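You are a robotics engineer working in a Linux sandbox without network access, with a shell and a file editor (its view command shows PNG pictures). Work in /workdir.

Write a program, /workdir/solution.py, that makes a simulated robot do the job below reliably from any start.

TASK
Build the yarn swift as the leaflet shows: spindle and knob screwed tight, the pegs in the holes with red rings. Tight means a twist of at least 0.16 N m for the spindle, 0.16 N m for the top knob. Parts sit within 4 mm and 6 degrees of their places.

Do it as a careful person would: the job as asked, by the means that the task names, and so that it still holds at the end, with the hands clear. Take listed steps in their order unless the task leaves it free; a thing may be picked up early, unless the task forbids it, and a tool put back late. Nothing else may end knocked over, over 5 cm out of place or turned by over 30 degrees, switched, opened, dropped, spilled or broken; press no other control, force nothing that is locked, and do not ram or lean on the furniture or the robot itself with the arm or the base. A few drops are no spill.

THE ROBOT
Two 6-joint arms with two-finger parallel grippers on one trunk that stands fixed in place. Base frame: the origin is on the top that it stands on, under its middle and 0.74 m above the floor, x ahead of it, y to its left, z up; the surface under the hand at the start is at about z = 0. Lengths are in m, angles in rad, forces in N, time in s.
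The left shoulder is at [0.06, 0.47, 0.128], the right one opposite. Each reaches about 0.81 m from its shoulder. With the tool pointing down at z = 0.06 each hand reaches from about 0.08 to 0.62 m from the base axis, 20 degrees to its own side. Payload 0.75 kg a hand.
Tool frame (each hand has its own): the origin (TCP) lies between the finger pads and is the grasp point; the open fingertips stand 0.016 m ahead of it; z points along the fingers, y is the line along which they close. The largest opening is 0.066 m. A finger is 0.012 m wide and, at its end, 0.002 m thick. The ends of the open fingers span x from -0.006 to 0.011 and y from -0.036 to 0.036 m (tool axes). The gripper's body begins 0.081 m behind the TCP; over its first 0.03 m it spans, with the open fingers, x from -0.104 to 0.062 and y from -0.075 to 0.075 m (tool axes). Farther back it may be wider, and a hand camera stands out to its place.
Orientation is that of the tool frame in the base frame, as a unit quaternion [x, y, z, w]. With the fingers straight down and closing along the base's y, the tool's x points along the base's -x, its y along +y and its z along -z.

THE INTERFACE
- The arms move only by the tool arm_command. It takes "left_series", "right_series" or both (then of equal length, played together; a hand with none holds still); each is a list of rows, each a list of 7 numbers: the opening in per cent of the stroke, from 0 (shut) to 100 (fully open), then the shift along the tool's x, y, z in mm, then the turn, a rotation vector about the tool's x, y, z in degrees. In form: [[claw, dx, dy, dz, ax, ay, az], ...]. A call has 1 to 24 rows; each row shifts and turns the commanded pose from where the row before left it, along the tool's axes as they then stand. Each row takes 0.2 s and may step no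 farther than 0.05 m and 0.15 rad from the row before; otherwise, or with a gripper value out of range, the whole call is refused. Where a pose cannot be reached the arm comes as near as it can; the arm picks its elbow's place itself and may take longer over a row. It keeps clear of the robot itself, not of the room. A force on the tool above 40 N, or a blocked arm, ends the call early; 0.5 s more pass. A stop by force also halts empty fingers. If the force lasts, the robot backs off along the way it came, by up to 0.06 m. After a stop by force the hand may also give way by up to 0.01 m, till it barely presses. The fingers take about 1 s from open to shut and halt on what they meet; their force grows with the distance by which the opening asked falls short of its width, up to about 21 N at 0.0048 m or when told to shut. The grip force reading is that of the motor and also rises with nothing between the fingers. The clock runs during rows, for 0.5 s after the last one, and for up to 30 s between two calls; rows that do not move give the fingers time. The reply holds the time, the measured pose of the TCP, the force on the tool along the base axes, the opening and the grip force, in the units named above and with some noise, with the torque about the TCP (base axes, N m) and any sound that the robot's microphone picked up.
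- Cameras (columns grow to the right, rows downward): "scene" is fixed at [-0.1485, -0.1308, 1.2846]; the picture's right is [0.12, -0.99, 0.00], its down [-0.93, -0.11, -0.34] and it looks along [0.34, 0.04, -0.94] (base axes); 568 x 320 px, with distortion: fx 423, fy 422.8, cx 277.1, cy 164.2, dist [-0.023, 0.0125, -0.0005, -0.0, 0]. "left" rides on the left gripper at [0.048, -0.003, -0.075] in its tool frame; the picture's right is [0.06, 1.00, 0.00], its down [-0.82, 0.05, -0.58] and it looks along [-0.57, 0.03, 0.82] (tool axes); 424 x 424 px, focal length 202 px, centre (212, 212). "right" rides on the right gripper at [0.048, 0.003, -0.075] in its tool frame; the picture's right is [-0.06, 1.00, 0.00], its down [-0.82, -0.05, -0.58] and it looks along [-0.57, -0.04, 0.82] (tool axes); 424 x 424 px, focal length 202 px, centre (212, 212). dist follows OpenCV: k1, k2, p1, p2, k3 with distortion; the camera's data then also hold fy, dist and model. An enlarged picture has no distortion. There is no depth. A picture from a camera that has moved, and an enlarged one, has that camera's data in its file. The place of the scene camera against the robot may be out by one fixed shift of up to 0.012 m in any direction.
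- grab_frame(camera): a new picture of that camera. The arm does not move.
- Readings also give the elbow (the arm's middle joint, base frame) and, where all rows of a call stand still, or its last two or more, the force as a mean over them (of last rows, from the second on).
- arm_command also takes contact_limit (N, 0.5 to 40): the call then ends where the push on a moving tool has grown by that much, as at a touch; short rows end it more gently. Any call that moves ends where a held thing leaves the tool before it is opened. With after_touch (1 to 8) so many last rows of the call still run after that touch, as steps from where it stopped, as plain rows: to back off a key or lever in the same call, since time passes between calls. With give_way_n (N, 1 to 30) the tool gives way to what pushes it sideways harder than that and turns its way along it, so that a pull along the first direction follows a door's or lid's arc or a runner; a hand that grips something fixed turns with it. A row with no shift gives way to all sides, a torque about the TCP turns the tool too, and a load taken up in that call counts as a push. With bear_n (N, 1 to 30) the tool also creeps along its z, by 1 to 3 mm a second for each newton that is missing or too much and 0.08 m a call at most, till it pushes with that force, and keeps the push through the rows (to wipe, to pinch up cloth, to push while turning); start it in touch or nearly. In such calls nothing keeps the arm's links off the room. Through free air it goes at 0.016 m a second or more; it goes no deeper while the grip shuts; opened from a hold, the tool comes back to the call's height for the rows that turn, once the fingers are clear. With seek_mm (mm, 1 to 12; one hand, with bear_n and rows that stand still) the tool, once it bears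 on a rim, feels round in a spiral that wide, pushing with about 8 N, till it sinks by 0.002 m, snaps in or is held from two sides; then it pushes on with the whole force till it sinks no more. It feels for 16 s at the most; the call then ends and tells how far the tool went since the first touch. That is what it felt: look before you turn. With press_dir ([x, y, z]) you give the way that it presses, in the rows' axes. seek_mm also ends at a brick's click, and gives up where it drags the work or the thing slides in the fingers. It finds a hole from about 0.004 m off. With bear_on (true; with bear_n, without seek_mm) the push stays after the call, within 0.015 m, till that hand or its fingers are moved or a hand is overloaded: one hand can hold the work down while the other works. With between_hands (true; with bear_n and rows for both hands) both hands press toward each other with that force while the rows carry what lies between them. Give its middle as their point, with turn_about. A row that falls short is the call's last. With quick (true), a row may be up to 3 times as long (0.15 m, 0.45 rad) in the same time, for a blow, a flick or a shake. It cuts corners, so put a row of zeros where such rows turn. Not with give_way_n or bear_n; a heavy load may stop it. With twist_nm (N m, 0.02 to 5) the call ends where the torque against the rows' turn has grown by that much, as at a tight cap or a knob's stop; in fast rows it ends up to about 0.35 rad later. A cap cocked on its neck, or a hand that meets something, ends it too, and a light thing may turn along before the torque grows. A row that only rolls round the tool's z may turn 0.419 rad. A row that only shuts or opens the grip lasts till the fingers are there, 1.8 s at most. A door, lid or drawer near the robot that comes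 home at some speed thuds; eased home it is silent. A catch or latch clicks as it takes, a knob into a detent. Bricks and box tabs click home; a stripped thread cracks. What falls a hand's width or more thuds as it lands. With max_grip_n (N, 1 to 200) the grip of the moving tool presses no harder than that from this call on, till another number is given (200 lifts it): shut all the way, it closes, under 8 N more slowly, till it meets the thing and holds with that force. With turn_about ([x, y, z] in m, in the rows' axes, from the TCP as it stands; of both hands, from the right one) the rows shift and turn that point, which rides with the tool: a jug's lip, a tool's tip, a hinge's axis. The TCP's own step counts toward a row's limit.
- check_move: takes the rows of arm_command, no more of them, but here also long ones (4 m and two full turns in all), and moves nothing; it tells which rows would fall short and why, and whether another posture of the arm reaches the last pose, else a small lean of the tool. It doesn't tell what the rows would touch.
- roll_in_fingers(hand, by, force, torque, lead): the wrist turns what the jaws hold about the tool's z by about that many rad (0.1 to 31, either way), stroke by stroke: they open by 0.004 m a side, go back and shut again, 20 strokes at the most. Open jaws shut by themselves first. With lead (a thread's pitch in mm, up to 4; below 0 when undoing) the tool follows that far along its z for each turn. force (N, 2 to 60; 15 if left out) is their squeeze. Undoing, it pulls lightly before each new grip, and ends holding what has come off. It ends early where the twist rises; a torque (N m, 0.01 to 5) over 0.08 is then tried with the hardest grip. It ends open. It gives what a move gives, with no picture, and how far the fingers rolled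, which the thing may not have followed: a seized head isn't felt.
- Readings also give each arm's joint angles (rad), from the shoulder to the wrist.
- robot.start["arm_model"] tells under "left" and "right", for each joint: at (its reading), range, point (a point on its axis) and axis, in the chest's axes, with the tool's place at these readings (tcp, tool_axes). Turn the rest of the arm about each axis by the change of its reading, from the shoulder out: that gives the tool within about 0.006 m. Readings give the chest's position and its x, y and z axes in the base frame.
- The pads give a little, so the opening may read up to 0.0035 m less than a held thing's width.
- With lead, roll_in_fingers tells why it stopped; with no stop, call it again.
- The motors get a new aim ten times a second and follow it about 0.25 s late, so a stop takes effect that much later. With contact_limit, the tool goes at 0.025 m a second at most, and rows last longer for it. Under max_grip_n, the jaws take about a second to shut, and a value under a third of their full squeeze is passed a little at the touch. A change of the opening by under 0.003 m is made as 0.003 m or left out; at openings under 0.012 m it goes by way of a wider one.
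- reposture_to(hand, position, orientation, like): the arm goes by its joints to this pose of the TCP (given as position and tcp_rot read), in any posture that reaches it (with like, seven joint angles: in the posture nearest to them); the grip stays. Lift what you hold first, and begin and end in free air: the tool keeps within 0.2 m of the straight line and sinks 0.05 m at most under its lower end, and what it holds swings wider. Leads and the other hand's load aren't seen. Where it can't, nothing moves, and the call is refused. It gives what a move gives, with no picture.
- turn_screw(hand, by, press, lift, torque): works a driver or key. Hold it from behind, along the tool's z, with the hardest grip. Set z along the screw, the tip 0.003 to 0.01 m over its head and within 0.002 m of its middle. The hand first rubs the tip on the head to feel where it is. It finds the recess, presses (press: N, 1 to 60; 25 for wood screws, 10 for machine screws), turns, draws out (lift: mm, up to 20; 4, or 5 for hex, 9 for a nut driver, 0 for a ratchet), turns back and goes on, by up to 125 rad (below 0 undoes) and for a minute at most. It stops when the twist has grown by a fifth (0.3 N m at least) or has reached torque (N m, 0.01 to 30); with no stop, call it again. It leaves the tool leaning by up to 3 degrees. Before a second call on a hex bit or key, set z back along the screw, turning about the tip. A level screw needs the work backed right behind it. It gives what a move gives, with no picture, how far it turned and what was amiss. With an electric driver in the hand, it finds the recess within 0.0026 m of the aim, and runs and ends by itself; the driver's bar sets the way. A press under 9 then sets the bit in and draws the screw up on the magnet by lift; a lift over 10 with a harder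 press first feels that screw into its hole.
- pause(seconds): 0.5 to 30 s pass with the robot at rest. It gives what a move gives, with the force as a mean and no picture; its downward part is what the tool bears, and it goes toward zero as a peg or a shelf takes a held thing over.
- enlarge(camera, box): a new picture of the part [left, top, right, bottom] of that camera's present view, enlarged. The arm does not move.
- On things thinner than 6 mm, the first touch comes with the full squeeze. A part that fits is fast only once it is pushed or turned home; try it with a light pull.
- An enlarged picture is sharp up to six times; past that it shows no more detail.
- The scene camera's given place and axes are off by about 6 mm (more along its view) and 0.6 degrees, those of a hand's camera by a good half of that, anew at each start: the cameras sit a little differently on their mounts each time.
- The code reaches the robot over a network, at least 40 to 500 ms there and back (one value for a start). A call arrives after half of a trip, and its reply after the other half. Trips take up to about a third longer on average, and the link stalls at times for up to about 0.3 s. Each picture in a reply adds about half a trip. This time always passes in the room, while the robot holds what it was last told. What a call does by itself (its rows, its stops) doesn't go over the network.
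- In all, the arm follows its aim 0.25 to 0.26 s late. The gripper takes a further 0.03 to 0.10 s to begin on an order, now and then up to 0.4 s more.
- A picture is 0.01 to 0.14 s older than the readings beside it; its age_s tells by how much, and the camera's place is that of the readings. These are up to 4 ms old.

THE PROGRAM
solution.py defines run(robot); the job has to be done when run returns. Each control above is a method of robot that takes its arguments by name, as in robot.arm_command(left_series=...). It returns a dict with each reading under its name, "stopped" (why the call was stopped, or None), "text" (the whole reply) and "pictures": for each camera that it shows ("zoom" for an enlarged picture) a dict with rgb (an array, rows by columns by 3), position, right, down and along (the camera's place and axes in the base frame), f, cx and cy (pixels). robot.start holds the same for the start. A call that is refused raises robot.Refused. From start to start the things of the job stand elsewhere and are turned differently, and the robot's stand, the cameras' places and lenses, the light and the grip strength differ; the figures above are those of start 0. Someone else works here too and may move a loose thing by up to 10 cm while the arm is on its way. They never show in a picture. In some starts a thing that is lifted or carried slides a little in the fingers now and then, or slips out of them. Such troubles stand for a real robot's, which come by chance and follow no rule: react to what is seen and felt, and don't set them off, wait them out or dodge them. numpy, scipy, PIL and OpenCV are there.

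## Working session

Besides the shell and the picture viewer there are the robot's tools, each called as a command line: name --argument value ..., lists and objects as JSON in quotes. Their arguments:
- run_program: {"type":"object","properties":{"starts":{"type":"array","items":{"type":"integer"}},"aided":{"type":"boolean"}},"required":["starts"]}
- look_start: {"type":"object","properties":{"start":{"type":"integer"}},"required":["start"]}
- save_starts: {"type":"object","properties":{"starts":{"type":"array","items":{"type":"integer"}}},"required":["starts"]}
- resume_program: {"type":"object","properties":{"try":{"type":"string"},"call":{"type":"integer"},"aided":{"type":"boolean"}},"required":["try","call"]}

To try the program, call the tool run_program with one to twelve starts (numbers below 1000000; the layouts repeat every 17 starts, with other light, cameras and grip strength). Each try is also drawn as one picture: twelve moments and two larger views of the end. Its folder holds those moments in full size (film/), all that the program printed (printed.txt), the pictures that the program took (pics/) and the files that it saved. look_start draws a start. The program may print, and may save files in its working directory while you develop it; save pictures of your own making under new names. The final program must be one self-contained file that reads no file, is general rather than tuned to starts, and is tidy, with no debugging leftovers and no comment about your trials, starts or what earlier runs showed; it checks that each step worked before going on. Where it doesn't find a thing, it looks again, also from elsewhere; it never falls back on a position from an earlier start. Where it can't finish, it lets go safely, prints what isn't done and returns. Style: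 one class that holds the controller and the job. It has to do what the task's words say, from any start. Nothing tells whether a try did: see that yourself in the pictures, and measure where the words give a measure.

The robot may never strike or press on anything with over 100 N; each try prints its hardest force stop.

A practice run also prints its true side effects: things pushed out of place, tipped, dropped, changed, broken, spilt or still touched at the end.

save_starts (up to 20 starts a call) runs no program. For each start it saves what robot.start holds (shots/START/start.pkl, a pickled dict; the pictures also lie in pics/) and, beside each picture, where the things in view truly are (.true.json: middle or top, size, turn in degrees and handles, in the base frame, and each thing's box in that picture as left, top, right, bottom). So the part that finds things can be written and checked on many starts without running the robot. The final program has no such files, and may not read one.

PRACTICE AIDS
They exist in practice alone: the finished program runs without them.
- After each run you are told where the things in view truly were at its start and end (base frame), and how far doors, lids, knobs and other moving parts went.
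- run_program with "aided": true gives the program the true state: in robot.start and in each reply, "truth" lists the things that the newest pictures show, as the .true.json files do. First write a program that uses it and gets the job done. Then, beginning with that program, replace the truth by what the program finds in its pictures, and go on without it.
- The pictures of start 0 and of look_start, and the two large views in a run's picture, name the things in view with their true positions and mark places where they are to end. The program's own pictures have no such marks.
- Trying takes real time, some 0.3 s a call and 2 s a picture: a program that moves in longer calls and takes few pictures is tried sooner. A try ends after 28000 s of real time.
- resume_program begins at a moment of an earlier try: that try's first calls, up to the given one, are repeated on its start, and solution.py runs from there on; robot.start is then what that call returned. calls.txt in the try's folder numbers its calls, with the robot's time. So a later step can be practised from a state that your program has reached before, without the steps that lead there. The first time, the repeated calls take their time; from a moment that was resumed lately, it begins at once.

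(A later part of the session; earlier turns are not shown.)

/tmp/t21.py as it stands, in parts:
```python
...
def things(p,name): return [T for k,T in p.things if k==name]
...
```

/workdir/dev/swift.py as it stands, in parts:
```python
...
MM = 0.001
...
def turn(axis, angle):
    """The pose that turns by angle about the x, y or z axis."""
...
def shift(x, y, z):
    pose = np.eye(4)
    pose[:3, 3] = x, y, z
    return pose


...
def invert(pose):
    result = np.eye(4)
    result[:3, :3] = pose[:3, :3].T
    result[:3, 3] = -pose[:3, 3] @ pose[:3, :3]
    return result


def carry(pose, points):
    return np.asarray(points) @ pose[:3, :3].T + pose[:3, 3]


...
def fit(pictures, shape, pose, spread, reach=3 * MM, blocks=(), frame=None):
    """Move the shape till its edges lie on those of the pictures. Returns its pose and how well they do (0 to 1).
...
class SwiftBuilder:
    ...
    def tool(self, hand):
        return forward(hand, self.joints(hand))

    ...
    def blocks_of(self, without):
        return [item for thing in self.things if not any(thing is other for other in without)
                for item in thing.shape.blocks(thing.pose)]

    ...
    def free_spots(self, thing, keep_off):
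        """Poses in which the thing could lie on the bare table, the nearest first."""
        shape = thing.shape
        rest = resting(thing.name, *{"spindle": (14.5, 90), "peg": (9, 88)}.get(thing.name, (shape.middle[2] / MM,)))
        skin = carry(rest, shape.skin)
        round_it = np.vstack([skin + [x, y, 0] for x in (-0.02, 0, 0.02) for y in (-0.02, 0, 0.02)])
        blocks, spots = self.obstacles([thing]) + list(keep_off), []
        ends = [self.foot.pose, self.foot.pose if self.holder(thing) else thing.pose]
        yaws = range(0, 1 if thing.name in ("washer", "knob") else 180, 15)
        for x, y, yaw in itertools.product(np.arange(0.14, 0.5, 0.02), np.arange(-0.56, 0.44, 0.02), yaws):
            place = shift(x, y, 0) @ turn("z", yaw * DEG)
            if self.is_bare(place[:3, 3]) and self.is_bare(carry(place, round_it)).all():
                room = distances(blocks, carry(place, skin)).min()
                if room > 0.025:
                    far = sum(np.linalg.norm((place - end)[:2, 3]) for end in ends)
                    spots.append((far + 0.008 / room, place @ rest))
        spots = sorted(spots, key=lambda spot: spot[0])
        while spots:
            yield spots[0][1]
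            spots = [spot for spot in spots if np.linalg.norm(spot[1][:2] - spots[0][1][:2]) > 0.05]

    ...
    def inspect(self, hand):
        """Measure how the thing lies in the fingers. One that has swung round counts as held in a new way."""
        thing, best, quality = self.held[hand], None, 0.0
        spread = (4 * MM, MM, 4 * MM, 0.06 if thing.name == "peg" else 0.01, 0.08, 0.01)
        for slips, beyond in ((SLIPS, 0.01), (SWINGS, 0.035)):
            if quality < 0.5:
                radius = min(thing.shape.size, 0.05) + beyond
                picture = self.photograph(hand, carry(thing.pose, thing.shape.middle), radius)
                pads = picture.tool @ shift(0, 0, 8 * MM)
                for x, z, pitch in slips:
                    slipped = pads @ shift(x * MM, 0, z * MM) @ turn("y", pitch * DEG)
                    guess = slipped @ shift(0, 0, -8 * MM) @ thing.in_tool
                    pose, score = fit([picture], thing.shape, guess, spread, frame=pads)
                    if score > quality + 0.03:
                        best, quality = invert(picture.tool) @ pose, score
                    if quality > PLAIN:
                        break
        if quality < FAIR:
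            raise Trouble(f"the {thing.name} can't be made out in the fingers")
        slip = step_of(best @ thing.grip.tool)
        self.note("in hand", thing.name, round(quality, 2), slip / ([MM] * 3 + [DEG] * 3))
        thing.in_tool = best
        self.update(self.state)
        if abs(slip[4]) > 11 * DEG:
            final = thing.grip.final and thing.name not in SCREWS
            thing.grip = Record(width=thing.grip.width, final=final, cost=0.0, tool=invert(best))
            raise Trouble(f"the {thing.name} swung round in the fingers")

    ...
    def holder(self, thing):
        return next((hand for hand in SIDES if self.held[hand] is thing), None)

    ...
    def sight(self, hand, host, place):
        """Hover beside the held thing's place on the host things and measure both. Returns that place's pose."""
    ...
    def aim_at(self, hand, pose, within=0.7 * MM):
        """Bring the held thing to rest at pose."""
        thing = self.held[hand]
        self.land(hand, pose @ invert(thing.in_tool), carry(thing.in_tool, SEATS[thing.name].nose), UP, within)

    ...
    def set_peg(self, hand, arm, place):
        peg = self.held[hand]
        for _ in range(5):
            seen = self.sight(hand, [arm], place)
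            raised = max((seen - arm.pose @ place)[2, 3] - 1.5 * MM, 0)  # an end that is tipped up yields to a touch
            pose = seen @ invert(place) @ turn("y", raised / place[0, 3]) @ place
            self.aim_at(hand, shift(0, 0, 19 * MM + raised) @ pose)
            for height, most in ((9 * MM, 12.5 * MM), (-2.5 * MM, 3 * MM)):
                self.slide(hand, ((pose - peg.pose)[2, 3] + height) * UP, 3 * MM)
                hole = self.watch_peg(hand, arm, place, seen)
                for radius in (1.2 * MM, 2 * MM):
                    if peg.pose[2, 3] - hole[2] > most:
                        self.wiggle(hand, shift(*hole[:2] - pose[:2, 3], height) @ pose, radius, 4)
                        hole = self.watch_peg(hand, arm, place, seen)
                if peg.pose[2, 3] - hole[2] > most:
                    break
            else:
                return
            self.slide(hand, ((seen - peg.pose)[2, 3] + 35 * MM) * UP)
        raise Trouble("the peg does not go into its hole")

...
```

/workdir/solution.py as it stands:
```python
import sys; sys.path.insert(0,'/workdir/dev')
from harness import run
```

View /workdir/view/a.png

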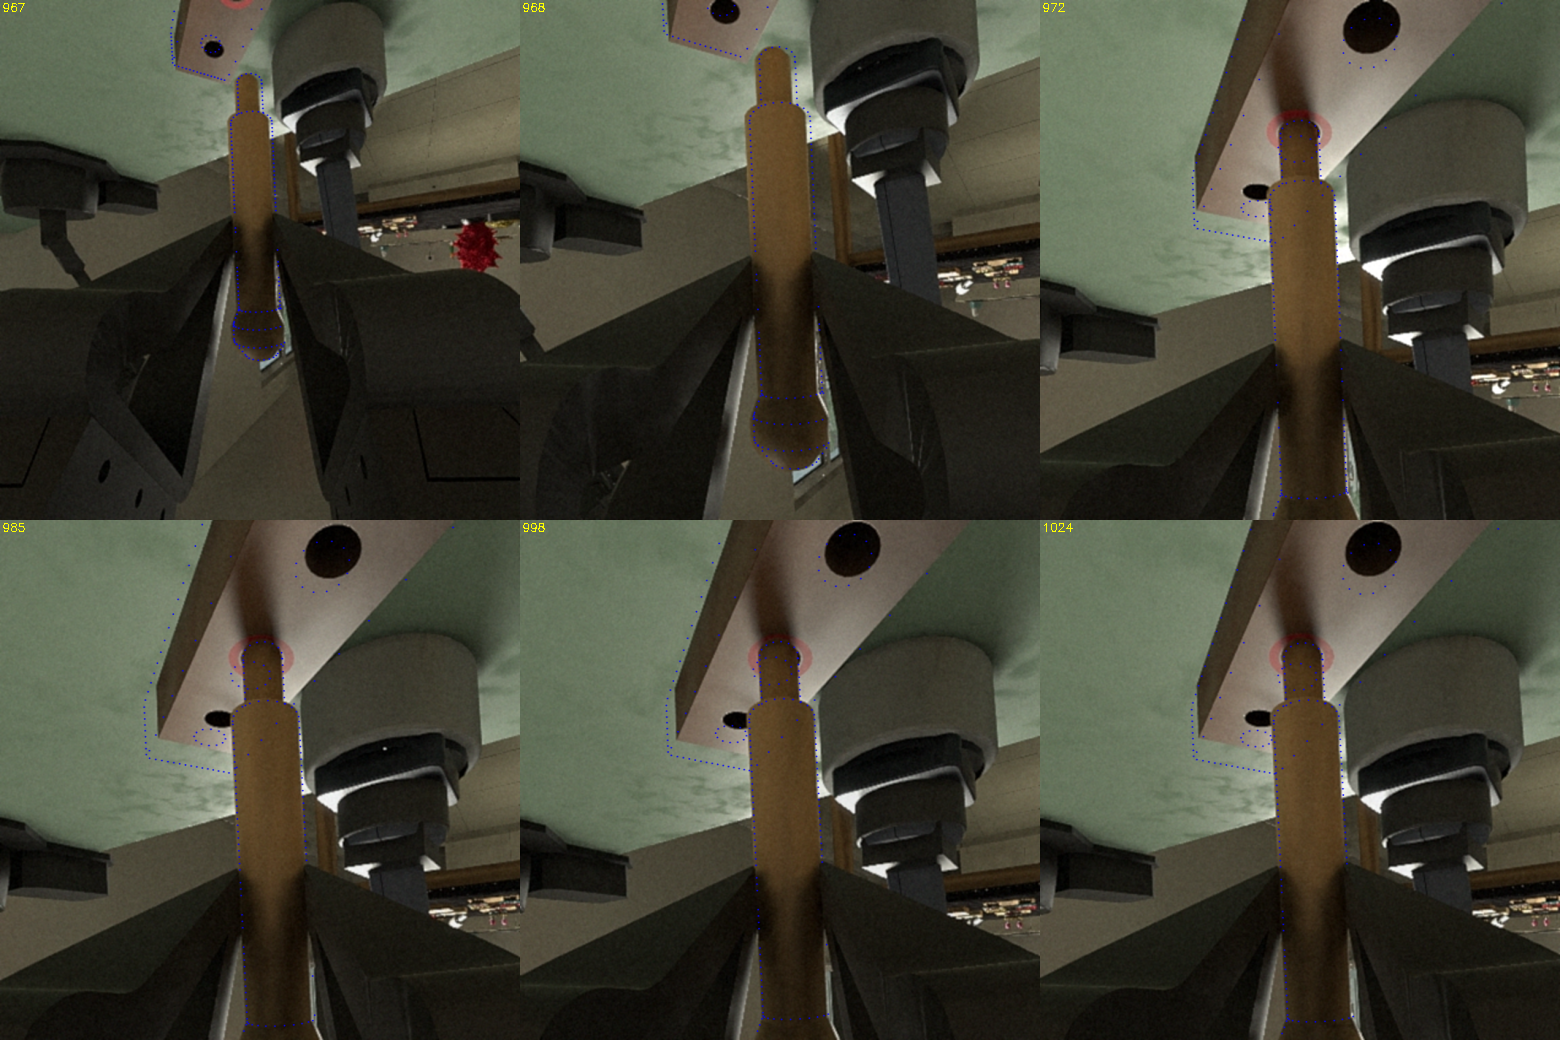

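```bash
cd /workdir; cat > /tmp/e.py <<'EOF'
from tools.ed import *
sub('g_handle','''        thing, best, quality = self.held[hand], None, 0.0
''','''        thing, best, quality = self.held[hand], None, 0.0
        blocks = self.blocks_of([thing])
''')
sub('g_handle','fit([picture], thing.shape, guess, spread, frame=pads)','fit([picture], thing.shape, guess, spread, blocks=blocks, frame=pads)')
sub('f_plan','''        ends = [self.foot.pose, self.foot.pose if self.holder(thing) else thing.pose]
''','''        blocks += [shadow for part in self.swift for shadow in part.shape.blocks(shift(0, 0, -0.05) @ part.pose)]
        ends = [self.foot.pose, self.foot.pose if self.holder(thing) else thing.pose]
''')
sub('h_job','''        for _ in range(5):
            seen = self.sight(hand, [arm], place)
''','''        for bias in (0, 0, 1.5 * MM, -1.5 * MM, 0):  # along the camera's view, where a picture tells least
            seen = self.sight(hand, [arm], place)
''')
sub('h_job','self.aim_at(hand, shift(0, 0, 19 * MM + raised) @ pose)','self.aim_at(hand, shift(0, 0, 19 * MM + raised) @ pose @ shift(bias, 0, 0))')
EOF
PYTHONPATH=. python3 /tmp/e.py; tools/build.sh; sed -n 140,184p src/b_shapes.py; ls runs/046_start186/p | tail -5; grep -n "def photograph" -A32 src/d_motion.py; cat dev/ds.py | head -60
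```

```text
def grips(width, place, pitches, ahead=0.0, rolls=(0,), final=True, cost=0.0):
    """Tool poses in a part's axes that hold its point place (mm) this far ahead of the TCP, at several pitches."""
    return [Record(width=width * MM, final=final, cost=cost + 0.006 * abs(pitch) * final,
                   tool=shift(*np.array(place) * MM) @ turn("x", roll * DEG) @ turn("y", (180 - pitch) * DEG)
                   @ shift(-FINGERTIP[0] * (pitch != 0), 0, -(ahead + 4 * abs(np.sin(2 * pitch * DEG))) * MM))
            for pitch in pitches for roll in rolls]


ARM_GRIPS = (grips(30, (32, 0, 9), (0, -12, 12, -25, 25, -38), 10)
             + grips(18, (45, 0, 9), (0, -20, 20, -35), 9, (90, -90), False)
             + grips(30, (45, 0, 9), (0, -20, 20, -35), 10, (180,), False))
GRIPS = {
    "spindle": grips(29, (0, 0, 21), (0,), 13) + grips(29, (0, 0, 17), (90, -90, 108, -108, 125, -125), 5, final=False)
    + grips(10, (0, 0, 49), (90, -90, 65, -65), 8, final=False, cost=1.0),
    "washer": grips(32, (0, 0, 4.5), (0, -12, 12, -24, 24, -36, 36, -48, 48), 13),
    "pale arm": ARM_GRIPS,
    "dark arm": ARM_GRIPS,
    "knob": grips(29, (0, 0, 12), (0,), 9.5)
    + grips(29, (0, 0, 12), (-15, 15, -30, 30, -45, 45, 90, -90), 6, final=False)
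    + grips(29, (0, 0, 9), (180, 155, -155), 10, final=False),
    "peg": grips(21, (0, 0, 97), (0, -12, 15, 30, 42), 4) + grips(16, (0, 0, 58), (55, -70, -90), 9, cost=0.4)
    + grips(16, (0, 0, 58), (90,), 9, final=False),
}
# Where the fingertips may press on a large thing to drag it, from its middle.
PRESS_SPOTS = {"foot": np.vstack([ring_points([0, 0, 0], radius, 16)[0] for radius in (0.04, 0.06)]),
               "peg": np.outer([0, -0.025, 0.025], UP),
               **dict.fromkeys(ARMS, np.outer([-190, -150, -100, -60, -25, 25, 60, 100, 150, 190], (MM, 0, 0)))}


def seat(height, depth, nose=0.0, yaw=0.0):
    """Where a part sits on the foot (a peg: on its hole), how deep it goes on and how high its nose is; in mm."""
    return Record(place=shift(0, 0, height * MM) @ turn("z", yaw), depth=depth * MM, nose=nose * MM * UP)


SEATS = {"spindle": seat(24, 10), "washer": seat(56, 37), "pale arm": seat(64, 29),
         "dark arm": seat(64, 20, 9, np.pi / 2), "knob": seat(83, 10), "peg": seat(2, 16)}
STROKE = 5.2  # how far the wrist rolls in one stroke
LEAD = 1.25 * MM / (2 * np.pi)  # how far a screw sinks for each radian
MOST_SINK = 4.8 * MM  # in one stroke, so that the fingertips stay off what lies under the screw
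TIGHT, AMPLE = 0.21, 0.25  # N m beyond the torque that is read while a screw runs free: the least, and the aim
RUNNING_PRESS = 4  # N
# How far the command is moved for each N that is read too much: sideways, and upward per square metre of reach.
SIDE_GIVE, GIVE = 0.3 * MM, 4.5 * MM
SCREWS = ("spindle", "knob")
ROCKING = (0, -2 * DEG, 2 * DEG)  # how an arm may tilt on the spindle
989.pkl
992.pkl
993.pkl
994.pkl
998.pkl
349:    def photograph(self, hand, point=None, radius=0.0):
350-        """A picture by this hand's camera, enlarged to the ball of radius round point if that is given."""
351-        whole = self.lens[hand]
352-        if point is None:
353-            shot = self.robot.grab_frame(camera=hand)["pictures"][hand]
354-        else:
355-            view = Record(camera=self.tool(hand) @ self.mount[hand], f=whole["f"], centre=(whole["cx"], whole["cy"]))
356-            place, depth = project(view, point)
357-            side = whole["rgb"].shape[0]
358-            half = int(np.clip(1.15 * whole["f"] * radius / max(depth, 0.02), side / 12 + 1, side / 2))
359-            left, top = np.clip(place - half, 0, side - 2 * half).astype(int).tolist()
360-            shot = self.robot.enlarge(camera=hand, box=[left, top, left + 2 * half, top + 2 * half])["pictures"]["zoom"]
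361-        picture = Record(hand=hand, rgb=np.asarray(shot["rgb"]), f=shot["f"], told=self.told_camera(shot),
362-                         centre=np.array([shot["cx"], shot["cy"]]) - 0.5,
363-                         robot=np.vstack([self.balls(side) for side in SIDES]), table=self.table[hand])
364-        picture.tone = tone_of(picture.rgb)
365-        self.place_camera(picture)
366-        return picture
367-
368-    def survey(self):
369-        """Pictures of the whole table by the hands that are empty."""
370-        pictures = []
371-        self.surveys += 1
372-        for hand in SIDES:
373-            if self.held[hand]:
374-                continue
375-            self.park(OTHER[hand])
376-            self.set_gap(hand, FULL_GAP)
377-            for x, y, z, yaw, pitch, roll in SURVEY[hand]:
378-                pose = pointing(np.array([x, y, z]) / 100, yaw * DEG, pitch * DEG) @ turn("x", roll * DEG)
379-                q = self.within_range(hand, pose)
380-                if q is not None and self.room_test(hand)(q) > TRAVEL_ROOM:
381-                    self.travel(hand, q)
import sys; sys.path[:0]=['/workdir/dev','/workdir/tools']
import pickle,glob
from truth import *
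from sheet import sheet
np.set_printoptions(precision=2,suppress=True,linewidth=200)
def dataset(start):
    d=pickle.load(open(sorted(glob.glob(f'/workdir/runs/*_start{start}/data.pkl'))[-1],'rb'))
    for p in d['P']+[p for c in d['close'] for p in c[2]]: p.rgb=cv2.imdecode(p.rgb,1)
    return d
STARTS=[18,19,21,22,24,26,27,28,30,31,32,33]
def tone(p):
    p.tone=np.log(cv2.GaussianBlur(p.rgb.astype(np.float32),(0,0),0.7)+25); return p
def draw(p,items,scale=1):
    im=cv2.resize(p.rgb,None,fx=scale,fy=scale,interpolation=cv2.INTER_CUBIC)
    for shape,pose in items:
        pts,_=outline(p,shape,pose)
        for u in project(p,carry(pose,pts))[0]: cv2.circle(im,tuple((((u+.5)*scale-.5)*16).astype(int)),12,(0,0,255),-1,cv2.LINE_AA,4)
    return im
class R0: start=pickle.load(open('/workdir/shots/0/start.pkl','rb'))
def builder(st,fresh=False):
    b=SwiftBuilder(R0); f=f'/tmp/b{st}.pkl'
    if os.path.exists(f) and not fresh: restore(b,pickle.load(open(f,'rb'))); return b
    d=dataset(st); P=[tone(p) for p in d['P']]; b.offset=d['offset']; b.mount=d['mount']
    for h in SIDES:
        b.table[h]=table_tone([p for p in P if p.hand==h])
    for p in P: p.table=b.table[p.hand]
    b.furniture=leaflets(d['X']); b.take_stock(P); pickle.dump(snapshot(b),open(f,'wb')); return b
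def fmt(g): return f'{g.hand[0]}{[i for v in GRIPS.values() for i,x in enumerate(v) if x is g.grip][0]}:{g.cost:.1f}'
def topview(b,extra=()):
    k=500; im=np.full((340,600,3),255,np.uint8); uv=lambda p:np.c_[(0.5-p[:,1])*k,(0.66-p[:,0])*k]
    bare=cv2.resize((b.bare>0.8).astype(np.uint8),None,fx=2,fy=2,interpolation=0)[::-1,::-1][:340,:600]; im[:bare.shape[0],:bare.shape[1]][bare>0]=(200,235,200)
    col={'pale':(220,150,40),'brown':(100,50,0),'red':(255,0,0),'white':(0,0,255)}
    for t in sorted(b.things,key=lambda t:t.name=='peg'):
        cv2.polylines(im,[(cv2.convexHull(uv(carry(t.pose,t.shape.skin)).astype(np.float32))*8).astype(int)],True,(0,0,0) if t.name=='peg' else col[t.shape.colour],1,cv2.LINE_AA,3)
    return im
def pic(run,n):
    d=glob.glob(f'/workdir/runs/{run}*')[0] if '/' not in str(run) else run
    p=Record(**pickle.load(open(f'{d}/p/{n}.pkl','rb'))); p.rgb=cv2.imdecode(p.rgb,1); return tone(p)
def show(run,ns,over=True,cols=4,size=300,scale=2):
    ims=[]
    for n in ns:
        p=pic(run,n); ims.append(draw(p,[(SHAPES[k],T) for k,T in p.things] if over else [],scale))
    sheet(ims,cols,size,labels=ns)
def ck(run,n):
    d=glob.glob(f'/workdir/runs/{run}*')[0]; c=pickle.load(open(f'{d}/ck{n}.pkl','rb')); b=SwiftBuilder(R0); restore(b,c['s'])
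    if 'state' in c: b.state=c['state']; return b
    b.state=dict(b.state)
    for h in SIDES:
        T=forward(h,b.aim[h]-b.offset[h]); b.state[h+'_position']=T[:3,3]; b.state[h+'_tcp_rot']=Rotation.from_matrix(T[:3,:3]).as_quat()
        b.state[h+'_finger_gap']=b.held[h].grip.width if b.held[h] else b.claw[h]/100*FULL_GAP
    return b
def raw_pics(run,b,lo,hi):
    """pictures from pics/ with file numbers lo..hi"""
    import json; from PIL import Image
    d=glob.glob(f'/workdir/runs/{run}*')[0]; out=[]
    for f in sorted(glob.glob(d+'/pics/*.json'),key=lambda f:int(os.path.basename(f).split('_')[0])):
        n,cam=os.path.basename(f)[:-5].split('_')[:2]
        if not lo<=int(n)<=hi or cam not in SIDES: continue
        s=json.load(open(f)); p=Record(n=int(n),hand=cam,rgb=np.array(Image.open(f[:-5]+'.png').convert('RGB')),f=s['f'],told=b.told_camera(s),centre=np.array([s['cx'],s['cy']])-0.5,table=b.table[cam])
        tone(p); b.place_camera(p); o=OTHER[cam]
```

```bash
cd /workdir; cat > /tmp/insp.py <<'EOF'
from dev.ds import *
import re,time
from multiprocessing import Pool
def one(a):
    d,n,name=a
    try: p=pic(d,n)
    except Exception as e: return None
    cand=[(np.linalg.norm(carry(T,SHAPES[k].middle)-p.tool[:3,3]),i) for i,(k,T) in enumerate(p.things) if k==name]
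    if not cand: return None
    i=min(cand)[1]; T=p.things[i][1]; shape=SHAPES[name]
    blocks=[x for j,(k,U) in enumerate(p.things) if j!=i for x in SHAPES[k].blocks(U)]
    in_tool=invert(p.tool)@T; out=[]
    spread = (4 * MM, MM, 4 * MM, 0.06 if name == "peg" else 0.01, 0.08, 0.01)
    for bl in ((),blocks):
        best,quality=None,0; t0=time.process_time()
        pads=p.tool@shift(0,0,8*MM)
        for x,z,pitch in SLIPS:
            guess=pads@shift(x*MM,0,z*MM)@turn('y',pitch*DEG)@shift(0,0,-8*MM)@in_tool
            pose,score=fit([p],shape,guess,spread,blocks=bl,frame=pads)
            if score>quality+0.03: best,quality=pose,score
            if quality>PLAIN: break
        out.append((quality,best,time.process_time()-t0))
    if out[0][1] is None or out[1][1] is None: return (d[-8:],n,name,out[0][0],out[1][0],99,0,0)
    return (d[-8:],n,name,out[0][0],out[1][0],np.linalg.norm(carry(out[0][1],shape.middle)-carry(out[1][1],shape.middle))/MM,out[0][2],out[1][2])
jobs=[]
for d in sorted(glob.glob('/workdir/runs/046_*')+glob.glob('/workdir/runs/044_*')):
    for l in open(d+'/out.txt'):
        m=re.match(r'(\d+) \d+ in hand (\w+(?: arm)?) ',l)
        if m: jobs.append((d,int(m[1]),m[2]))
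jobs.append((glob.glob('/workdir/runs/046_start186')[0],1079,'peg'))
print(len(jobs))
with Pool(4) as P: R=[r for r in P.map(one,jobs) if r]
print(len(R),'cpu',np.mean([r[6] for r in R]),np.mean([r[7] for r in R]))
for r in R:
    if abs(r[3]-r[4])>0.03 or r[5]>0.3 or r[4]<0.5: print(r[:3],np.round(r[3:6],2))
EOF
nproc; time tools/py /tmp/insp.py
```

```text
2
613
613 cpu 0.1612411831044046 0.17175580643556287
('start170', 83, 'spindle') [0.19 0.19 0.  ]
('start170', 127, 'spindle') [0.28 0.28 0.  ]
('start171', 115, 'spindle') [0.5 0.5 0. ]
('start183', 84, 'spindle') [0.5 0.5 0. ]
('start184', 934, 'peg') [0.62 0.69 0.43]
('start184', 978, 'peg') [0.6  0.68 0.18]
('start184', 1040, 'peg') [0.59 0.69 0.13]
('start185', 320, 'pale arm') [0.4 0.4 0. ]
('start186', 1080, 'peg') [0.47 0.64 0.24]
('start186', 1079, 'peg') [0.47 0.65 0.18]
real	1m50.264s
user	3m30.918s
sys	0m1.455s
```

```bash
cd /workdir; python3 tools/final.py /workdir/solution.py; cp solution.py /tmp/final_047.py; sed -n 1,335p solution.py
```

```text
2293 lines; over 120: 0 longest 120
unused arg plank eye
"""Builds the yarn swift of the leaflet with two arms and their hand cameras.

The arms first calibrate themselves from pictures of the table. Every part is
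then found by its colour, measured by fitting its edges, picked with a planned
grip, measured again in the fingers and put in its place. Lengths are in m and
angles in rad; poses are 4 x 4 matrices.
"""
import contextlib
import itertools
import re
from types import SimpleNamespace as Record

import cv2
import numpy as np
from scipy.spatial.transform import Rotation

MM = 0.001
DEG = np.pi / 180
UP = np.array([0.0, 0.0, 1.0])
SIDES = {"right": -1, "left": 1}
OTHER = {"right": "left", "left": "right"}


# ---------------------------------------------------------------- geometry

def turn(axis, angle):
    """The pose that turns by angle about the x, y or z axis."""
    i, j = {"x": (1, 2), "y": (2, 0), "z": (0, 1)}[axis]
    pose = np.eye(4)
    pose[i, i] = pose[j, j] = np.cos(angle)
    pose[j, i] = np.sin(angle)
    pose[i, j] = -pose[j, i]
    return pose


def shift(x, y, z):
    pose = np.eye(4)
    pose[:3, 3] = x, y, z
    return pose


def nudge(step):
    """The pose of a shift and a rotation vector, six numbers in all."""
    pose = shift(*step[:3])
    pose[:3, :3] = Rotation.from_rotvec(step[3:]).as_matrix()
    return pose


def step_of(pose):
    return np.r_[pose[:3, 3], Rotation.from_matrix(pose[:3, :3]).as_rotvec()]


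def invert(pose):
    result = np.eye(4)
    result[:3, :3] = pose[:3, :3].T
    result[:3, 3] = -pose[:3, 3] @ pose[:3, :3]
    return result


def carry(pose, points):
    return np.asarray(points) @ pose[:3, :3].T + pose[:3, 3]


def unit(vectors):
    return vectors / (np.linalg.norm(vectors, axis=-1, keepdims=True) + 1e-12)


def pointing(point, yaw, pitch=0.0):
    """A tool pose that points down and leans by pitch toward the direction yaw."""
    return shift(*point) @ turn("z", yaw) @ turn("y", np.pi - pitch)


def yaw_of(pose):
    return np.arctan2(pose[1, 0], pose[0, 0])


def tilt_of(pose):
    return np.arccos(np.clip(pose[2, 2], -1, 1))


def block(pose, x, y, z, rounded=False):
    """An obstacle: a box with these spans in pose, or the upright cylinder in it."""
    low, high = np.array([x, y, z], float).T
    return invert(pose @ shift(*(low + high) / 2)), (high - low) / 2, rounded


def column(pose, radius, z):
    return block(pose, (-radius, radius), (-radius, radius), z, True)


def all_distances(blocks, points):
    """For each block the signed distance of each point from it."""
    frames, halves, rounded = (np.array(item) for item in zip(*blocks))
    local = np.abs(points @ frames[:, :3, :3].transpose(0, 2, 1) + frames[:, None, :3, 3])
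    local[rounded, :, 0] = np.hypot(local[rounded, :, 0], local[rounded, :, 1])
    local[rounded, :, 1] = 0
    over = local - halves[:, None]
    outside = np.sqrt((np.maximum(over, 0) ** 2).sum(2))
    return outside + np.minimum(over.max(2), 0)


def distances(blocks, points):
    return all_distances(blocks, points).min(0)


# --------------------------------------------------------------- the robot

UPPER_ARM, ELBOW_BEND, FOREARM, HAND = 0.3059, 0.1959, 0.3, 0.1997
FRICTION = np.array([7, 9, 6, 6, 5, 6]) * 1e-3  # how far each joint trails its command
FULL_GAP = 66 * MM
FINGERTIP = np.array([2.5, 0, 16]) * MM


def shoulder(hand):
    return np.array([0.06, 0.47 * SIDES[hand], 0.128])


def forward(hand, q):
    """The tool pose for heading, shoulder, elbow and the three wrist angles."""
    upper = shift(*shoulder(hand)) @ turn("z", q[0]) @ turn("y", q[1] + ELBOW_BEND)
    lower = upper @ shift(0, 0, UPPER_ARM) @ turn("y", q[2] - ELBOW_BEND)
    wrist = lower @ shift(0, 0, FOREARM) @ turn("z", q[3]) @ turn("y", q[4])
    return wrist @ turn("z", q[5]) @ shift(0, 0, HAND)


def joints_for(hand, pose):
    """The joint angles with the elbow up; beyond reach, those of the stretched arm."""
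    x, y, z = pose[:3, 3] - HAND * pose[:3, 2] - shoulder(hand)
    heading, out = np.arctan2(y, x), np.hypot(x, y)
    span = np.clip(np.hypot(out, z), 0.05, UPPER_ARM + FOREARM - 1e-6)
    lean = np.arctan2(out, z) - np.arccos((UPPER_ARM**2 + span**2 - FOREARM**2) / (2 * UPPER_ARM * span))
    bend = np.arccos((span**2 - UPPER_ARM**2 - FOREARM**2) / (2 * UPPER_ARM * FOREARM))
    wrist = (turn("z", heading) @ turn("y", lean + bend))[:3, :3].T @ pose[:3, :3]
    return np.array([heading, lean - ELBOW_BEND, bend + ELBOW_BEND, np.arctan2(wrist[1, 2], wrist[0, 2]),
                     np.arccos(np.clip(wrist[2, 2], -1, 1)), np.arctan2(wrist[2, 1], -wrist[2, 0])])


def joint_range(hand):
    """The part of the joints' ranges that is used; the trunk limits the inward heading."""
    heading = (-1.0, 1.32) if hand == "right" else (-1.32, 1.0)
    return np.array([heading, (-1.0, 1.17), (0.5, 2.85), (-2.6, 2.6), (0.2, 2.12), (-2.92, 2.92)]).T


def hand_balls():
    """Balls (x, y, z, radius) that cover one finger, and those that cover the hand's body."""
    finger = []
    for z, low, high, radius in ((14.5, -4, 9, 1.5), (10, -6, 10, 2.5), (5, -8, 11, 3.5), (-2, -11, 13, 5),
                                 (-10, -15, 15, 7), (-20, -19, 17, 10), (-33, -26, 23, 12),
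                                 (-48, -30, 28, 14), (-64, -30, 28, 14)):
        finger += [(x, radius, z, radius) for x in np.linspace(low + radius, high - radius, 3)]
    body = [(x, y, -87, 15) for x in (-21, -2, 17) for y in np.linspace(-62, 62, 7)]
    body += [(50, 0, -82, 17), (33, 0, -95, 15), (-45, 0, -115, 20)]
    body += [(x, y, z, 20) for x in (-94, -72) for y in (-9, 9) for z in (-111, -122)]
    body += [(-8, 0, -120, 33), (0, 0, -150, 40), (0, 0, -180, 42), (0, 0, -205, 42)]
    return np.array(finger) * MM, np.array(body) * MM


FINGER_BALLS, BODY_BALLS = hand_balls()


def tool_balls(tool, gap):
    finger = FINGER_BALLS + [0, gap / 2, 0, 0]
    balls = np.vstack([finger, finger * [1, -1, 1, 1], BODY_BALLS])
    return np.c_[carry(tool, balls[:, :3]), balls[:, 3]]


def arm_balls(hand, q, gap):
    """Balls that cover the whole arm, and the tool pose."""
    tool = forward(hand, q)
    elbow = shoulder(hand) + UPPER_ARM * (turn("z", q[0]) @ turn("y", q[1] + ELBOW_BEND))[:3, 2]
    wrist = tool[:3, 3] - HAND * tool[:3, 2]
    links = np.vstack([np.linspace(wrist, elbow, 8), np.linspace(elbow, shoulder(hand), 8)[1:4]])
    return np.vstack([tool_balls(tool, gap), np.c_[links, np.full(len(links), 0.042)]]), tool


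def robot_blocks():
    """The camera post and the arms' bases."""
    blocks = [column(np.eye(4), 0.055, (0, 0.1)), column(np.eye(4), 0.03, (0, 1.0))]
    for hand in SIDES:
        base = shift(*shoulder(hand)[:2], 0)
        blocks += [column(base, radius, (0, height)) for radius, height in ((0.11, 0.08), (0.09, 0.1), (0.065, 0.19))]
    return blocks


def ball_distance(first, second):
    """The least distance between two sets of balls."""
    square = (first[:, :3]**2).sum(1)[:, None] + (second[:, :3]**2).sum(1) - 2 * first[:, :3] @ second[:, :3].T
    return (np.sqrt(np.maximum(square, 0)) - first[:, 3:] - second[:, 3]).min()


# --------------------------------------------------------------- the parts

def ring_points(centre, radius, count):
    angles = (np.arange(count) + 0.5) * 2 * np.pi / count
    radial = np.c_[np.cos(angles), np.sin(angles), np.zeros(count)]
    return np.asarray(centre) + radius * radial, np.cross(UP, radial)


def line_points(start, end, spacing):
    count = max(2, int(np.linalg.norm(end - start) / spacing))
    points = start + np.outer((np.arange(count) + 0.5) / count, end - start)
    return points, np.tile(unit(end - start), (count, 1))


def turned(colour, profile, columns, bore=0.0, marks=(), smooth=()):
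    """A round part from its outline (radius, z) and the circles marked on it, all in mm.

    The corners of the outline that are listed as smooth show only where they stand against the background."""
    profile, bore = np.array(profile) * MM, bore * MM
    circles = [ring_points([0, 0, z], r, int(np.clip(r / MM * 3, 16, 90)))
               for r, z in [*profile, *np.reshape(marks, (-1, 2)) * MM]]

    def inside(points):
        radius = np.hypot(points[..., 0], points[..., 1]) + 0.1 * MM
        return (radius < np.interp(points[..., 2], profile[:, 1], profile[:, 0], -1, -1)) & (radius > bore)

    def edges(eye):
        found = list(circles)
        for index in smooth:
            points, tangents = circles[index]
            free = ~inside(points + 4 * MM * unit(points - eye))
            found[index] = points[free], tangents[free]
        for (r0, z0), (r1, z1) in zip(profile, profile[1:]):
            grazing = (r0 + (r1 - r0) * (eye[2] - z0) / max(z1 - z0, 1e-9)) / np.hypot(*eye[:2])
            if z1 - z0 > MM and abs(grazing) < 1:
                for angle in np.arctan2(eye[1], eye[0]) + np.array([-1, 1]) * np.arccos(grazing):
                    radial = np.array([np.cos(angle), np.sin(angle), 0])
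                    found.append(line_points(r0 * radial + z0 * UP, r1 * radial + z1 * UP, 1.5 * MM))
        return [np.vstack(item) for item in zip(*found)]

    height = profile[-1, 1]
    skin = [ring_points([0, 0, z * MM], r * MM, max(8, int(r / 2.3)))[0] for r, low, high in columns
            for z in np.linspace(low, high, 2 + int((high - low) / 15))]
    return Record(colour=colour, inside=inside, edges=edges, round=True, skin=np.vstack(skin),
                  middle=height / 2 * UP, size=np.hypot(height / 2, profile[:, 0].max()),
                  blocks=lambda pose: [column(pose, r * MM, (low * MM, high * MM)) for r, low, high in columns])


def plank(colour, length, width, height, holes=(), notch=None):
    """A flat part that lies along x, with holes (x, radius) and a notch (from z, to z), all in mm."""
    x, y, z = length / 2 * MM, width / 2 * MM, height * MM
    holes = np.reshape(holes, (-1, 2)) * MM
    low, high = np.array(notch or (0, 0)) * MM
    half = 15.5 * MM if notch else 0
    floor, mouth = (low, high) if low else (high, low)
    outline = [(-x, z - mouth), (-x, mouth), (-half, mouth), (-half, floor)][:4 if notch else 2] if notch \
        else [(-x, 0), (-x, z)]
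    outline += [(-a, b) for a, b in outline[::-1]]
    lines = [((a, side, b), (c, side, d)) for (a, b), (c, d) in zip(outline, np.roll(outline, 1, 0))
             for side in (-y, y)] + [((a, -y, b), (a, y, b)) for a, b in outline]
    found = [line_points(np.array(a), np.array(b), max(2 * MM, abs(a[0] - b[0]) / 40)) for a, b in lines]
    for at, radius in holes:
        faces = (floor, z - mouth) if notch and at == 0 else (0, z)
        found += [ring_points([at, 0, face], radius, 24 if at == 0 else 12) for face in faces]
    found = [np.vstack(item) for item in zip(*found)]

    def inside(points):
        along, across, up = np.abs(points[..., 0]), np.abs(points[..., 1]), points[..., 2]
        solid = (along < x) & (across < y) & (up > 0) & (up < z) & ~((along < half) & (up > low) & (up < high))
        for at, radius in holes:
            solid &= np.hypot(points[..., 0] - at, across) > radius + 0.1 * MM
        return solid

    skin = np.array(list(itertools.product(np.linspace(-x, x, int(length / 14)), (-y, y), (0, z))))
    return Record(colour=colour, inside=inside, edges=lambda eye: found, round=False, skin=skin,
                  middle=z / 2 * UP, size=np.hypot(x, y),
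                  blocks=lambda pose: [block(pose, (-x, x), (-y, y), (0, z))])


def joined(things):
    """One shape, in the axes of the first, for things that are fixed to each other."""
    parts = [(thing.shape, invert(things[0].pose) @ thing.pose) for thing in things]

    def edges(eye):
        found = [(pose, *shape.edges(carry(invert(pose), eye))) for shape, pose in parts]
        return (np.vstack([carry(pose, points) for pose, points, _ in found]),
                np.vstack([tangents @ pose[:3, :3].T for pose, _, tangents in found]))

    return Record(edges=edges, middle=things[0].shape.middle,
                  inside=lambda points: np.any([shape.inside(carry(invert(pose), points)) for shape, pose in parts], 0))


ARMS = ("pale arm", "dark arm")
FOOT_TOP = 34 * MM
PEG_HOLES = [side * at * MM for side in (-1, 1) for at in (120, 150, 180)]
ARM_HOLES = [(0, 5.3)] + [(at / MM, 4.7) for at in PEG_HOLES]
SHAPES = {
    "foot": turned("pale", [(75, 0), (75, 27), (67, 34)], [(75, 0, 34)], marks=[(8, 34), (4, 34)], smooth=(0, 1, 2)),
    "spindle": turned("brown", [(3, 0), (4, 1.5), (4, 10.3), (14.5, 10.3), (14.5, 31.5), (5, 31.5), (5, 59), (4, 59),
                                (4, 67.5), (3, 69)], [(4, 0, 10), (15, 10, 32), (5, 32, 69)]),
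    "washer": turned("white", [(16, 0.8), (16, 6.8), (15, 8)], [(16, 0, 8)], 5.5, [(5.5, 7), (6, 8)]),
    "pale arm": plank("pale", 400, 30, 18, ARM_HOLES, (9, 18)),
    "dark arm": plank("brown", 400, 30, 18, ARM_HOLES, (0, 9)),
    "knob": turned("red", [(14.45, 1), (14.7, 16.9), (11.7, 22.5)], [(15, 0, 24)], marks=[(4.2, 1), (14.7, 11.8)],
                   smooth=(1,)),
    "peg": turned("pale", [(4.75, 0), (4.75, 16), (8, 16), (8, 88), (10.4, 93.7), (10.4, 100), (6, 106)],
                  [(5, 0, 16), (8, 16, 88), (10.5, 88, 106)]),
    "rack": plank("pale", 150, 60, 24),
}


def resting(name, height, tilt=0.0):
    """The part's pose with its middle at this height (mm) over the origin, tipped by tilt (degrees) about x."""
    return shift(0, 0, height * MM) @ turn("x", tilt * DEG) @ shift(*-SHAPES[name].middle)


def leaning(name, tilt, slope=0.0):
    """The part's pose with its lowest point on the table, tipped by tilt about x and by slope about y (degrees)."""
    pose = turn("y", slope * DEG) @ resting(name, 0, tilt)
    return shift(0, 0, -carry(pose, SHAPES[name].skin)[:, 2].min()) @ pose


ARM_RESTS = [(21, 0), (9, 0), (27, 90), (27, -90), (15, 90), (15, -90), (18, 30), (18, -30), (21, 180), (9, 180)]
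RESTS = {name: [resting(name, *rest) for rest in rests] for name, rests in {
    "foot": [(17, 0)], "rack": [(12, 0)], "pale arm": ARM_RESTS, "dark arm": ARM_RESTS,
    "peg": [(61, 0), (9, 88)], "spindle": [(14.5, 90), (12, 104), (18, 76), (34.5, 0)],
    "knob": [(11.25, 0), (11.25, 180), (14.5, 90), (14.5, 120)], "washer": [(4, 0), (16, 90)]}.items()}
# How a part may lie after a fall: on top of a rack or the foot, or leaning on something.
ARM_LEANS = [(tilt, side * slope) for tilt in (0, 90) for slope in (3, 6, 10, 15, 22) for side in (-1, 1)]
ODD_RESTS = {name: [shift(0, 0, floor) @ leaning(name, tilt) for floor in (24 * MM, FOOT_TOP) for tilt in tilts]
             + [leaning(name, *lean) for lean in leans] for name, (tilts, leans) in {
    "pale arm": ((0, 90), ARM_LEANS), "dark arm": ((0, 90), ARM_LEANS),
    "peg": ((88,), [(tilt,) for tilt in (20, 45, 60, 75, 105, 120, 135)]),
    "spindle": ((0, 76, 90, 104), [(tilt,) for tilt in (35, 55, 125, 145)]),
    "knob": ((0, 90, 180), [(45,), (145,)]), "washer": ((0,), [(25,), (50,), (70,)])}.items()}


def grips(width, place, pitches, ahead=0.0, rolls=(0,), final=True, cost=0.0):
    """Tool poses in a part's axes that hold its point place (mm) this far ahead of the TCP, at several pitches."""
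    return [Record(width=width * MM, final=final, cost=cost + 0.006 * abs(pitch) * final,
                   tool=shift(*np.array(place) * MM) @ turn("x", roll * DEG) @ turn("y", (180 - pitch) * DEG)
                   @ shift(-FINGERTIP[0] * (pitch != 0), 0, -(ahead + 4 * abs(np.sin(2 * pitch * DEG))) * MM))
            for pitch in pitches for roll in rolls]
```

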